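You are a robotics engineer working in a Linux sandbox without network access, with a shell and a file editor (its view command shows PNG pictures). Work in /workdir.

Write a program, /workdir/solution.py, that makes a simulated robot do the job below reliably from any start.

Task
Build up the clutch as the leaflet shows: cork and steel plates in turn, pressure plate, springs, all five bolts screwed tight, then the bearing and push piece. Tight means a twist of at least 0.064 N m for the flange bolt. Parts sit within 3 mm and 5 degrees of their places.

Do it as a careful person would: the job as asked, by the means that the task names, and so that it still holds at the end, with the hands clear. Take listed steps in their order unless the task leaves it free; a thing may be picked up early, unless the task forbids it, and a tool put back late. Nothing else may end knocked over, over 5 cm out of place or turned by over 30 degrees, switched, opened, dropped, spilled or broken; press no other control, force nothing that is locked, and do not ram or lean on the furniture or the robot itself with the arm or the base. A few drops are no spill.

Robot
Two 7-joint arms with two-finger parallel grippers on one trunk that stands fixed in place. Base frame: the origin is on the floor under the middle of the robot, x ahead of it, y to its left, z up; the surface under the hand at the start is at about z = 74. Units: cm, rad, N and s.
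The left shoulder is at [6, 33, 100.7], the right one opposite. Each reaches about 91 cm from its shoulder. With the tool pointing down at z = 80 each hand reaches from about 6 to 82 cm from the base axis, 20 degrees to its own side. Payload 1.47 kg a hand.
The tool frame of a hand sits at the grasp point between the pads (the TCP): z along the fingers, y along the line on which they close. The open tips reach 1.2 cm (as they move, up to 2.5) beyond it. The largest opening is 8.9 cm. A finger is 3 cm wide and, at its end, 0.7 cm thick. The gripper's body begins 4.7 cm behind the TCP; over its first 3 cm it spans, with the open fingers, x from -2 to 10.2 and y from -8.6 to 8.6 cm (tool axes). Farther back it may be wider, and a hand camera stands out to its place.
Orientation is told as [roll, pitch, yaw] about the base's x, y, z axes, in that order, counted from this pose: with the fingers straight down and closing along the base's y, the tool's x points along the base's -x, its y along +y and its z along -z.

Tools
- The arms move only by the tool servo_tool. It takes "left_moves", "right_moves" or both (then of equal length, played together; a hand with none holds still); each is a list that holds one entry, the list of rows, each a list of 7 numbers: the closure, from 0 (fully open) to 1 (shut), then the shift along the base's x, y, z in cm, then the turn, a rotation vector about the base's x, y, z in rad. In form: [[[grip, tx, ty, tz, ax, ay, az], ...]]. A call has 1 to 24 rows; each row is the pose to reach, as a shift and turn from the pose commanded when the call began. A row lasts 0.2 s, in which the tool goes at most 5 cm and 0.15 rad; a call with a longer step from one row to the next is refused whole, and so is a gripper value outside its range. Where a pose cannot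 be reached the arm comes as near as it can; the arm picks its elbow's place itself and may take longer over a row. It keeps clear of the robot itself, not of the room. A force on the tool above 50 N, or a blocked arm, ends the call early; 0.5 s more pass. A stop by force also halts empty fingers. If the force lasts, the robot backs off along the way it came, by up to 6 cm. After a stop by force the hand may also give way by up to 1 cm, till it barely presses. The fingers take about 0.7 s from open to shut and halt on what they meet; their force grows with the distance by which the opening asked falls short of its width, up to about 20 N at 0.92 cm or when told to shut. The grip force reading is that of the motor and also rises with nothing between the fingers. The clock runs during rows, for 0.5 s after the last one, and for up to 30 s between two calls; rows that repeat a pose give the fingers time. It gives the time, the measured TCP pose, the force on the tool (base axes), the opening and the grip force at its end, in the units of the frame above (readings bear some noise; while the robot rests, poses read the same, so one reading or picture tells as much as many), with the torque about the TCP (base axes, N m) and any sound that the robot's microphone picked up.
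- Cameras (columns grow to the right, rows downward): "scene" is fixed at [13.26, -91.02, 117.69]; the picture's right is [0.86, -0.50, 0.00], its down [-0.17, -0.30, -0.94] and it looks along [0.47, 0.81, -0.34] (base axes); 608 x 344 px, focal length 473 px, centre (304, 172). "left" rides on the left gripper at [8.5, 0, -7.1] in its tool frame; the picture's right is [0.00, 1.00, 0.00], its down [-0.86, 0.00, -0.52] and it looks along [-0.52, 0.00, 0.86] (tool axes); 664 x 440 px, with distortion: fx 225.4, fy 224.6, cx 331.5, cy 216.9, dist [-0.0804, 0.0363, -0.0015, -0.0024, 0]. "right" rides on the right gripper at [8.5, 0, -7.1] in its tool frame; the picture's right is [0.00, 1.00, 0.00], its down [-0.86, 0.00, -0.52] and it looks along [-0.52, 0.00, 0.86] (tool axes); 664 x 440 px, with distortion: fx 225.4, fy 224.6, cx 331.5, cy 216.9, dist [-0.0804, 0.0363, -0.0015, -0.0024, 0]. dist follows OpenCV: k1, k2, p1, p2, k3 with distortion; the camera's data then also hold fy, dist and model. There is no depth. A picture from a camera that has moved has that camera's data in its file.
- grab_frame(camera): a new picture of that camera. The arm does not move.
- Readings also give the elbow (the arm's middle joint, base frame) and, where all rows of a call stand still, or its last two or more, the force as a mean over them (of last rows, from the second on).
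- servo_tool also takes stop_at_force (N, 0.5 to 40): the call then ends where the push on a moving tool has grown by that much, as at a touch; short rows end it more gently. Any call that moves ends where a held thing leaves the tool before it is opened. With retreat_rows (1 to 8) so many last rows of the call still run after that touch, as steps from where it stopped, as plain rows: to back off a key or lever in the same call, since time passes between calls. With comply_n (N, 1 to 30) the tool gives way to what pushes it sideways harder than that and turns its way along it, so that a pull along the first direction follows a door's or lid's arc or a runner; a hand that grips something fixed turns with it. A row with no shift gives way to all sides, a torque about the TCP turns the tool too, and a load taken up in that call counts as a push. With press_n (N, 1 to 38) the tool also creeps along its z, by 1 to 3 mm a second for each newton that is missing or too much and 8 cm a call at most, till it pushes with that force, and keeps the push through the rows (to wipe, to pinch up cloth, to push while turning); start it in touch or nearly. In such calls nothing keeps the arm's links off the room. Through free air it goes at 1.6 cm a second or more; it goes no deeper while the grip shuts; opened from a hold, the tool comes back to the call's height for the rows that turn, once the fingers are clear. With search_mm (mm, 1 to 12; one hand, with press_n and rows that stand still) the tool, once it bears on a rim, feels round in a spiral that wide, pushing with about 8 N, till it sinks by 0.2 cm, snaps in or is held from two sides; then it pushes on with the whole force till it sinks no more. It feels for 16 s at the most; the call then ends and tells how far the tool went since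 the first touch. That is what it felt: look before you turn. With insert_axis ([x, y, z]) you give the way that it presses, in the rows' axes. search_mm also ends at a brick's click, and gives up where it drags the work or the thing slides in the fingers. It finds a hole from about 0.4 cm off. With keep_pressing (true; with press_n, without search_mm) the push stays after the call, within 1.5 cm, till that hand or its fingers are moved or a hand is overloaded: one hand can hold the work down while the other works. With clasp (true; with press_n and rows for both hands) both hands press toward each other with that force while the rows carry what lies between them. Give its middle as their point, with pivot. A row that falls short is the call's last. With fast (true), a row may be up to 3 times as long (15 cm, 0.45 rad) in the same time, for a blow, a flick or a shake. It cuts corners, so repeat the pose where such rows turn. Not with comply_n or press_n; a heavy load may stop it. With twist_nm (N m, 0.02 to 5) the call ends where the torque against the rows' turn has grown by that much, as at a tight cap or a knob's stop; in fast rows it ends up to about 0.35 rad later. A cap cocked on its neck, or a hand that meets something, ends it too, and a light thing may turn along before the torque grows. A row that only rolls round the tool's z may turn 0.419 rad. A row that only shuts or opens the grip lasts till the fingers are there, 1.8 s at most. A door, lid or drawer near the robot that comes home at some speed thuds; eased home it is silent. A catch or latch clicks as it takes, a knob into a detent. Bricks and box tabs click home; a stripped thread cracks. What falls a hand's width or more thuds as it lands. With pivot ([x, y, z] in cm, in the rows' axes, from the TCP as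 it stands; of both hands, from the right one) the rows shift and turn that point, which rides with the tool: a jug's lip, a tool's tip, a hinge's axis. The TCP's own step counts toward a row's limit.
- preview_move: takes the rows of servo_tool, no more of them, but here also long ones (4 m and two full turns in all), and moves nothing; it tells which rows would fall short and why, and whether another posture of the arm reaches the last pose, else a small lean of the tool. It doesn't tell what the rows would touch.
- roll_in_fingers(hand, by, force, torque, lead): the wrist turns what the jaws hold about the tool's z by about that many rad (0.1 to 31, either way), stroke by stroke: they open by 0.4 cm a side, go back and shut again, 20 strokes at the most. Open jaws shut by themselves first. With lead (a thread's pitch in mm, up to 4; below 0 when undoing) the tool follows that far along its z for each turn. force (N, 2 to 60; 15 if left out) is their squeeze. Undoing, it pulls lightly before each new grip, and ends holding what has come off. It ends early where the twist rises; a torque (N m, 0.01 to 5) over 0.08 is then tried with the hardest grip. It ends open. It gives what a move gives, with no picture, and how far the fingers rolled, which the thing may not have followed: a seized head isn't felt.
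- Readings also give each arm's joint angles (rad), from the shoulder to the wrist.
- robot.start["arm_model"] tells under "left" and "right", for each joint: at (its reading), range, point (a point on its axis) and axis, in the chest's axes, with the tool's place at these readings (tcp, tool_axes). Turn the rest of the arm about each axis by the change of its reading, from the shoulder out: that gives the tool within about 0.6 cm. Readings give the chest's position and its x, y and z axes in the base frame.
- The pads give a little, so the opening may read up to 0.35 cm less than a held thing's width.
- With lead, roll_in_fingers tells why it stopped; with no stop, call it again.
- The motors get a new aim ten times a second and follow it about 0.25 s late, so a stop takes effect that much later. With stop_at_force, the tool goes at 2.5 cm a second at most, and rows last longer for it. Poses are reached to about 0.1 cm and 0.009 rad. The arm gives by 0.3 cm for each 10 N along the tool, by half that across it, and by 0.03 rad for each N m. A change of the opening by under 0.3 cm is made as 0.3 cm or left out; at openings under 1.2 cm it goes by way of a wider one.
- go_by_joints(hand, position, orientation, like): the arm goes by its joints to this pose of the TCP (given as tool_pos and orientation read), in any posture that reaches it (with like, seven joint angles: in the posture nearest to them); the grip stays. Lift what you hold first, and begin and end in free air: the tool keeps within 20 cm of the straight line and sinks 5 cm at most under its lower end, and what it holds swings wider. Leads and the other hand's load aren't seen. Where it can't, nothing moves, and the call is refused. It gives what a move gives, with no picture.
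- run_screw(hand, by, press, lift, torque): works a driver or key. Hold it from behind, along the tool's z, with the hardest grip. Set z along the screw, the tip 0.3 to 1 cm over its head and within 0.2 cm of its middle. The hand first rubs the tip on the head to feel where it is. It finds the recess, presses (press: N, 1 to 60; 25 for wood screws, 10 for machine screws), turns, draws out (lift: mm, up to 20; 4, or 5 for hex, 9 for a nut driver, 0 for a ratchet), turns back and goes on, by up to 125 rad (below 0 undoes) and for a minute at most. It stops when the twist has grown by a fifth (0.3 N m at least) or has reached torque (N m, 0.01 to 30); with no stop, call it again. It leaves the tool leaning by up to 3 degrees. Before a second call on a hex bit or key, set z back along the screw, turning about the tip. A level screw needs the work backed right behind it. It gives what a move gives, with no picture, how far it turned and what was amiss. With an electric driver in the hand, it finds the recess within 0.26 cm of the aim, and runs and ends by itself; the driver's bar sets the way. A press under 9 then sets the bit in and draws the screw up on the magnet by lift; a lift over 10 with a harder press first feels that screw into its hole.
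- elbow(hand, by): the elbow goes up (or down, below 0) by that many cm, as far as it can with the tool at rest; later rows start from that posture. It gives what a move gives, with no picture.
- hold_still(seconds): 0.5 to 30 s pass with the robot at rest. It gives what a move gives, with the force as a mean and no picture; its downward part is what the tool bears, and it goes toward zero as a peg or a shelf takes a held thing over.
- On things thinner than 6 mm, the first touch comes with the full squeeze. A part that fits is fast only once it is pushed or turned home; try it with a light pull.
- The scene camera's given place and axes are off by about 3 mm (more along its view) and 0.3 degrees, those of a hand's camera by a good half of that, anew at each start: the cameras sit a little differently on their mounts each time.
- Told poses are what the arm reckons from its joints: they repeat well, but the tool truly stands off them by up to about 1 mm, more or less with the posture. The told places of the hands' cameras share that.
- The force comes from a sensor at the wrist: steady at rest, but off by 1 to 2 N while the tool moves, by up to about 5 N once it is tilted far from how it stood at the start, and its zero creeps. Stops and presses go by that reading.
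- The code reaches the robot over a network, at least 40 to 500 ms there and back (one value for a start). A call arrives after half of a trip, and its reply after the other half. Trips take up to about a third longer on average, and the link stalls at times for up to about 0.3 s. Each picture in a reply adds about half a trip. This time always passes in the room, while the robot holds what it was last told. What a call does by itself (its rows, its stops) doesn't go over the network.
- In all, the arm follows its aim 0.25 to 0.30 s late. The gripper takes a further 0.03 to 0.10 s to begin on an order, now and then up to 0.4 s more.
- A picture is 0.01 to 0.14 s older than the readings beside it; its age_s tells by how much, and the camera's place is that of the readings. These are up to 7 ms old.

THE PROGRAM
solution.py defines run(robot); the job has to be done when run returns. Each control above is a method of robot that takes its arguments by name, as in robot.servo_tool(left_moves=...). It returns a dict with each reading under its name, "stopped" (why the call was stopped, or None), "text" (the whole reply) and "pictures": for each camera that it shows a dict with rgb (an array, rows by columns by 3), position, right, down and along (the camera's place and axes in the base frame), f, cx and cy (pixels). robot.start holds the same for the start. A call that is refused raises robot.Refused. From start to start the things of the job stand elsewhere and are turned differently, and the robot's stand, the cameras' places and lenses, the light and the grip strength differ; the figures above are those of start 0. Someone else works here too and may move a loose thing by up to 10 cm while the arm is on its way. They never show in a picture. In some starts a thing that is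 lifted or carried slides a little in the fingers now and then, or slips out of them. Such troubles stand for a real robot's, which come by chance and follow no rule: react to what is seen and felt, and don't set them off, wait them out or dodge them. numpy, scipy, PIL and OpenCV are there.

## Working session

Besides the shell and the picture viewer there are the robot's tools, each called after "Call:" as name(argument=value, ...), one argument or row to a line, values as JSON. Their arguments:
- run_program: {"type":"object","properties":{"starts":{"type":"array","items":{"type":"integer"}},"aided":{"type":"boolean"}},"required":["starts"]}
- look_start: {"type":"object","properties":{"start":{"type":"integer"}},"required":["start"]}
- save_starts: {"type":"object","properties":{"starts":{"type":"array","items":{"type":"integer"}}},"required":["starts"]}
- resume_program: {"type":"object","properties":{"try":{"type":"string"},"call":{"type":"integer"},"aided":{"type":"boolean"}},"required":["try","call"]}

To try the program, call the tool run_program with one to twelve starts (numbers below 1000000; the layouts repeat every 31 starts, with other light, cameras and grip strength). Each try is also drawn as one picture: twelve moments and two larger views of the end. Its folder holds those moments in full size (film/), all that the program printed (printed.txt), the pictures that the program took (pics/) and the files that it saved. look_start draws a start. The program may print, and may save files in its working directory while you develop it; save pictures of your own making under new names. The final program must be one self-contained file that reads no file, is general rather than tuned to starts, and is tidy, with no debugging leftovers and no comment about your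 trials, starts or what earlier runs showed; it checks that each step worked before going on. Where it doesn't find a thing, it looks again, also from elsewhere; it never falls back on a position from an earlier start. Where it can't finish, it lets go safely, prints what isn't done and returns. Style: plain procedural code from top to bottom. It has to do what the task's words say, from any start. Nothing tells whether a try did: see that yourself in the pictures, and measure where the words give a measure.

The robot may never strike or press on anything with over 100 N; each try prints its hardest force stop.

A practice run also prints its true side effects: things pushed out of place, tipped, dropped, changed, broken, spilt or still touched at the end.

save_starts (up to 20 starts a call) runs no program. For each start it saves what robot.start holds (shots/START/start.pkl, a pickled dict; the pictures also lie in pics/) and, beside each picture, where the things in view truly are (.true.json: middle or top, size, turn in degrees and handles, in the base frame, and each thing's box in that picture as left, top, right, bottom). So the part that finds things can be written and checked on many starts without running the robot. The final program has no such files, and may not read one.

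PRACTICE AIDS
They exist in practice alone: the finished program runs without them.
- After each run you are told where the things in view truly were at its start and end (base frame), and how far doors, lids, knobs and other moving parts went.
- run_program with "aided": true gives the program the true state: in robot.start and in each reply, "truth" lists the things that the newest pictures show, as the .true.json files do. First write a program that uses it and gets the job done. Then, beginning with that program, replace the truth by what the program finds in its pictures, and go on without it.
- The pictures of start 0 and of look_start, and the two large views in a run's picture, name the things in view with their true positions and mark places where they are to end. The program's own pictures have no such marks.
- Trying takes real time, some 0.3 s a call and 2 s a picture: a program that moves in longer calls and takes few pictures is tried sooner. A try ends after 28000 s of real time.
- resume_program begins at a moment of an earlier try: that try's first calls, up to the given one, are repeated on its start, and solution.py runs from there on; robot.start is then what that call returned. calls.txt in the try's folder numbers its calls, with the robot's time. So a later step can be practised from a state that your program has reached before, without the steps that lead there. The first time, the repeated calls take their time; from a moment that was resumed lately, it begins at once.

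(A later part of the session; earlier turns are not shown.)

```bash
cd /workdir; wc -l dev/*.py | tail -60; cat dev/build.sh
```

```text
    44 dev/e2.py
    28 dev/e3.py
    20 dev/e4.py
    40 dev/e5.py
    39 dev/e6.py
    66 dev/e7.py
   581 dev/e_job.py
    21 dev/kin.py
    18 dev/lint.py
    86 dev/m1.py
    26 dev/mkresume.py
   245 dev/p1.py
    27 dev/p2.py
    13 dev/pics.py
     9 dev/show.py
    27 dev/st.py
     5 dev/sub.py
    26 dev/sv.py
    23 dev/t1.py
    31 dev/t10.py
    11 dev/t11.py
    14 dev/t12.py
    19 dev/t13.py
    28 dev/t14.py
    18 dev/t15.py
    17 dev/t16.py
     8 dev/t17.py
    14 dev/t18.py
    11 dev/t19.py
    20 dev/t2.py
    23 dev/t20.py
    22 dev/t21.py
    22 dev/t22.py
     6 dev/t23.py
    12 dev/t24.py
    11 dev/t25.py
     8 dev/t26.py
     9 dev/t27.py
    15 dev/t28.py
     7 dev/t29.py
     7 dev/t3.py
    16 dev/t30.py
     8 dev/t31.py
    21 dev/t32.py
    11 dev/t33.py
    18 dev/t34.py
    21 dev/t35.py
    10 dev/t4.py
    25 dev/t5.py
    19 dev/t6.py
     9 dev/t7.py
    14 dev/t8.py
     5 dev/t9.py
    44 dev/util.py
    59 dev/v1.py
    44 dev/x_hang.py
    22 dev/x_probe.py
    18 dev/x_resume.py
    13 dev/z.py
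  3500 total
#!/bin/sh
# usage: build.sh [final | extra.py]
cd /workdir/dev
if [ "$1" = final ]; then cat a_motion.py b_views.py c_find.py d_plan.py e_job.py | grep -v '#D$' > ../solution.py
else cat a_motion.py b_views.py c_find.py d_plan.py e_job.py $1 > ../solution.py; fi
python -m py_compile ../solution.py; wc -l ../solution.py; python -m pyflakes ../solution.py 2>/dev/null
```

```bash
cd /workdir/dev; cat a_motion.py
```

```text
import pickle, sys, zlib  #D
from functools import lru_cache
from itertools import combinations, product
from types import SimpleNamespace as Record

import cv2
import numpy as np
from scipy.ndimage import gaussian_filter1d
from scipy.optimize import least_squares, linear_sum_assignment
from scipy.spatial.transform import Rotation

# Lengths are in cm, angles in rad, forces in N.
PI = np.pi
UP = np.array([0., 0., 1.])
POINTING_DOWN = np.diag([-1., 1., -1.])
SIDE = {'left': 1, 'right': -1}
OTHER = {'left': 'right', 'right': 'left'}
WIDEST = 8.88
CAMERA_AT = np.array([8.5, 0., -7.1])
CAMERA_LOOKS = np.array([-.52, 0., .854])

world = Record()
LIMIT, CRASHES = 3300, [0]  #D
def log(*a):  #D
    open('log.txt', 'a').write('%.0f ' % world.readings.get('time', 0) + ' '.join(str(np.round(x, 2).tolist()) if isinstance(x, (np.ndarray, float)) else str(x) for x in a) + '\n')  #D


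class Setback(Exception):
    """A step has not worked out; the job looks again and has another go."""


# ---------------------------------------------------------------- geometry

def norm(v):
    return np.linalg.norm(v, axis=-1)


def unit(v):
    return v / np.maximum(norm(v), 1e-9)[..., None]


def turn(vector):
    return cv2.Rodrigues(np.asarray(vector, float))[0]


def turn_z(angle):
    return turn(UP * angle)


def turn_vector(R):
    return Rotation.from_matrix(R).as_rotvec()


def angle_between(R, Q):
    return np.arccos(np.clip(((R * Q).sum() - 1) / 2, -1, 1))


def turn_onto(a, b):
    """The shortest turn that takes direction a to direction b."""
    across = np.cross(a, b)
    return turn(unit(across) * np.arctan2(norm(across), a @ b) if norm(across) > 1e-9 else [PI * (a @ b < 0), 0, 0])


def polar(angle, radius=1.):
    return np.stack([radius * np.cos(angle), radius * np.sin(angle), 0. * angle], -1)


def heading(v):
    return np.arctan2(v[..., 1], v[..., 0])


def wrap(angle, period=2 * PI):
    return (angle + period / 2) % period - period / 2


def level(v):
    return v * [1, 1, 0]


def frame(x, z):
    """Axes (as columns) with the given z and with x as near to the given one as can be."""
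    z = unit(np.asarray(z, float))
    y = unit(np.cross(z, x))
    return np.stack([np.cross(y, z), y, z], -1)


# ---------------------------------------------------------------- arms

def call(control, **arguments):
    reply = getattr(world.robot, control)(**arguments)
    world.readings.update(reply)
    if reply.get('stopped'): log('   stopped:', reply['stopped'][:100])  #D
    if 'heard' in reply['text']: log('   HEARD', [l for l in reply['text'].split('\n') if 'heard' in l])  #D
    return reply


def pose(hand):
    angles = world.readings[hand + '_orientation']
    return world.readings[hand + '_tool_pos'] - world.offset[hand], Rotation.from_euler('xyz', angles).as_matrix() @ POINTING_DOWN


def gap(hand):
    return world.readings[hand + '_finger_gap']


def joints(hand):
    return np.array(world.readings[hand + '_joint angles'])


def tip_reach(opening):
    """How far the finger tips stand beyond the TCP."""
    return np.interp(opening, [0, 1.8, 3.6, 5.3, 7, 8.9], [2.48, 2.54, 2.48, 2.28, 1.9, 1.26])


def shoulder(hand):
    return np.array(world.arms[hand]['point'][0]) + world.chest


def straight_down(hand, place):
    """Tool axes that point down, with the camera on the side away from the shoulder."""
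    return turn_z(heading(place - shoulder(hand)) + PI) @ POINTING_DOWN


def forward_kinematics(hand, q):
    arm = world.arms[hand]
    R, shift, points, axes = np.eye(3), world.chest, [], []
    for point, axis, angle in zip(arm['point'], arm['axis'], q - arm['at']):
        points.append(R @ point + shift)
        axes.append(R @ axis)
        step = turn(axes[-1] * angle)
        R, shift = step @ R, step @ (shift - points[-1]) + points[-1]
    return R @ arm['tcp'] + shift, R @ np.transpose(arm['tool_axes']), np.array(points), np.array(axes)


def posture(hand, p, R):
    """Elbow-up joint angles for a tool pose, or None where the arm does not reach it with ease."""
    if norm(p - 20 * R[:, 2] - shoulder(hand)) > 73:
        return None
    q = np.array([-SIDE[hand] * heading(p - shoulder(hand)), .4, 0, 1.6, 0, 1.2, 0])
    _, Q, _, axes = forward_kinematics(hand, q)
    rest = Q.T @ R
    q[6] = np.arctan2(rest[1, 0] - rest[0, 1], rest[0, 0] + rest[1, 1]) * np.sign(axes[6] @ Q[:, 2])
    share = np.array([1, 1, .1, 1, 1, 1, 1])
    for _ in range(30):
        x, Q, points, axes = forward_kinematics(hand, q)
        error = np.r_[(p - x) / 30, turn_vector(R @ Q.T)]
        if norm(error) < 1e-3:
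            low, high = np.transpose(world.arms[hand]['range'])
            margin = np.array([.1, .1, .1, .6, .1, .1, .3])
            return q if (q > low + margin).all() and (q < high - np.minimum(margin, .3)).all() else None
        J = np.vstack([np.cross(axes, x - points).T / 30, axes.T]) * share
        step = J.T @ np.linalg.solve(J @ J.T + 1e-4 * np.eye(6), error) * share
        q = q + step * min(1, .4 / max(abs(step).max(), 1e-9))
        q[6] = wrap(q[6])
    return None


def follow(hand, poses, **options):
    """Plays a list of tool poses, one a row or more if it is far, in as few calls as the limits allow."""
    longest = 3 if options.get('fast') else 1
    while True:
        (p0, R0), rows = pose(hand), []
        p, R = p0, R0
        while poses and len(rows) < 24 and angle_between(R, R0) < 2.6:
            shift, swing = poses[0][0] - p, turn_vector(poses[0][1] @ R.T)
            count = np.ceil(max(norm(shift) / 4.8, norm(swing) / .135, 1e-6) / longest)
            p, R, poses = p + shift / count, turn(swing / count) @ R, poses[int(count == 1):]
            rows.append([world.closure[hand], *map(float, p - p0), *map(float, turn_vector(R @ R0.T))])
        reply = call('servo_tool', **{hand + '_moves': [rows]}, **options)
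        if reply['stopped'] or not poses or norm(pose(hand)[0] - p) > 3 or angle_between(pose(hand)[1], R) > .3:
            return reply


def move(hand, p=None, R=None, opening=None, step=4., rest=0, **options):
    """A straight move of the tool, with the fingers going to an opening on the way."""
    p0, R0 = pose(hand)
    shift = np.zeros(3) if p is None else p - p0
    swing = np.zeros(3) if R is None else turn_vector(R @ R0.T)
    if opening is not None:
        world.closure[hand] = float(np.clip(1 - opening / WIDEST, 0, 1))
    count = int(max(1, np.ceil(norm(shift) / step), np.ceil(norm(swing) / .13)))
    shares = [*np.linspace(0, 1, count + 1)[1:], *[1.] * rest]
    return follow(hand, [(p0 + s * shift, turn(s * swing) @ R0) for s in shares], **options)


def settle(hand, p, R, within=.05):
    """Works off what the arm has left of a move."""
    for _ in range(4):
        p0, R0 = pose(hand)
        swing = turn_vector(R @ R0.T)
        if norm(p - p0) < within and norm(swing) < .008:
            break
        gain = 1 if norm(p - p0) > .3 else .65
        move(hand, p0 + gain * (p - p0), turn(gain * swing) @ R0)


def go_by_joints(hand, p, R):
    angles = Rotation.from_matrix(R @ POINTING_DOWN).as_euler('xyz')
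    q = posture(hand, p, R)
    try:
        call('go_by_joints', hand=hand, position=p.tolist(), orientation=angles.tolist(),
             like=(joints(hand) if q is None else q).tolist())
    except world.robot.Refused:
        log('   REFUSED go_by_joints', hand, p)  #D
        return False
    return True


def swing_path(hand, p, R, pace):
    """Tool poses on a straight line to p, turning as the joints would, so that the wrist does not wind up."""
    (p0, R0), q0, q1 = pose(hand), joints(hand), posture(hand, p, R)
    if q1 is None:
        raise Setback('a place is out of reach')
    shares = np.linspace(0, 1, 25)
    turns = [R0, *(forward_kinematics(hand, q0 + s * (q1 - q0))[1] for s in shares[1:-1]), R]
    if angle_between(R0, R) < .5 and abs(q1[6] - q0[6]) < 2:
        turns = [turn(s * turn_vector(R @ R0.T)) @ R0 for s in shares]
    steps = [turn_vector(b @ a.T) for a, b in zip(turns, turns[1:])]
    count = int(np.ceil(max(norm(p - p0) / 3.3, 24 * norm(np.array(steps)).max() / .115) / pace)) + 1
    path = []
    for s in np.linspace(0, 1, count + 1)[1:]:
        s = (s + s * s * (3 - 2 * s)) / 2
        k = min(int(24 * s), 23)
        path.append((p0 + s * (p - p0), turn((24 * s - k) * steps[k]) @ turns[k]))
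    return path
```

```bash
cd /workdir/dev; cat b_views.py
```

```text
# ---------------------------------------------------------------- pictures

# Each material's log(R/G) and log(B/G) against the bench mat's, and their spreads.
MATERIALS = {'mat': (0, 0, .065, .065), 'grey': (.29, .1, .085, .11), 'blue': (-.15, .6, .17, .16),
             'wood': (.56, -.24, .12, .09), 'red': (1., .08, .22, .13)}

# The hand as boxes in tool axes: x from and to, y from and to, z from and to.
# A finger's y counts from its pad and its z from its tip.
FINGER_BOXES = [(-1.5, 1.5, 0, .7, -4.7, 0), (-.95, .95, .7, 1.35, -4.7, -1.3), (-1., 1., 0, 2.6, -6.5, -3.6)]


def corners(box):
    return np.array([[x, y, z] for x in box[:2] for y in box[2:4] for z in box[4:]], float)


def on_finger(points, sign, opening):
    return (points + [0, opening / 2, tip_reach(opening)]) * [1, sign, 1]


def aim(view, correction):
    """Places a view's camera: where it is told to be, plus a shift and a turn in its own axes."""
    told = np.array([view.told[axis] for axis in ('right', 'down', 'along')]).T
    view.origin = view.told['position'] - world.offset[view.hand] + told @ correction[:3]
    view.axes = told @ turn(correction[3:])


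def project(view, points):
    local = (points - view.origin) @ view.axes
    x, y = (local[..., k] / np.maximum(local[..., 2], .5) for k in (0, 1))
    k1, k2, p1, p2, k3 = view.told['dist']
    r = np.minimum(x * x + y * y, 4)
    gain = 1 + r * (k1 + r * (k2 + r * k3))
    u = view.told['f'] * (x * gain + 2 * p1 * x * y + p2 * (r + 2 * x * x)) + view.told['cx']
    v = view.told['fy'] * (y * gain + p1 * (r + 2 * y * y) + 2 * p2 * x * y) + view.told['cy']
    return np.stack([u, np.where(local[..., 2] > .5, v, -999)], -1)


def sample(image, pixels):
    """The image's values at the pixels; zero outside of it."""
    grid = pixels.reshape(-1, pixels.shape[-2], 2).astype(np.float32)
    values = cv2.remap(image, grid, None, cv2.INTER_LINEAR)
    return values.reshape(*pixels.shape[:-1], *image.shape[2:]).astype(np.float32)


def paint_hull(view, mask, points):
    pixels = project(view, points[(points - view.origin) @ view.axes[:, 2] > .5]).clip(-20000, 20000)
    if len(pixels):
        cv2.fillConvexPoly(mask, cv2.convexHull(np.round(pixels * 8).astype(np.int32)), 1, shift=3)


def make_view(hand, picture, tool, opening):
    """A picture with its camera, the pixels that the hand leaves free, and each material's share of every pixel."""
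    view = Record(hand=hand, rgb=picture['rgb'], told={k: v for k, v in picture.items() if k != 'rgb'}, tool=tool)
    aim(view, world.correction[hand])
    hidden = np.zeros(view.rgb.shape[:2], np.uint8)
    hidden[364:] = 1
    for box in FINGER_BOXES:
        for sign in (-1, 1):
            paint_hull(view, hidden, on_finger(corners(box), sign, opening) @ tool[1].T + tool[0])
    view.free = 1 - cv2.dilate(hidden, np.ones((5, 5), np.uint8))
    rgb = cv2.GaussianBlur(view.rgb.astype(np.float32), (0, 0), .8) + 4
    red, blue, light = np.log(rgb[..., 0] / rgb[..., 1]), np.log(rgb[..., 2] / rgb[..., 1]), rgb.mean(2)
    greenish = (red < -.15) & (blue < .08) & (view.free > 0)
    if greenish.sum() > 3000:
        world.mat_colour[hand] = [np.median(x[greenish]) for x in (red, blue, light)]
    red0, blue0, light0 = world.mat_colour[hand]
    noise = (1.5 / light) ** 2
    odds = {name: np.exp(-.5 * np.minimum((red - red0 - a) ** 2 / (sa * sa + noise) + (blue - blue0 - b) ** 2 / (sb * sb + noise), 80))
            for name, (a, b, sa, sb) in MATERIALS.items()}
    total = sum(odds.values())
    view.share = {name: (255 * odd / total).astype(np.uint8) for name, odd in odds.items()}
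    view.share['dark'] = (cv2.add(view.share['grey'], view.share['mat']) * np.clip(3 - 2 * light / light0, 0, 1)).astype(np.uint8)
    r, g, b = np.moveaxis(rgb / np.exp([red0 + MATERIALS['grey'][0], 0, blue0 + MATERIALS['grey'][1]], dtype=np.float32), -1, 0)
    view.crimson = (255 * np.clip(np.minimum(r - g, r - 2 * g + b) / (r + g + 30), 0, 1)).astype(np.uint8)
    return view
```

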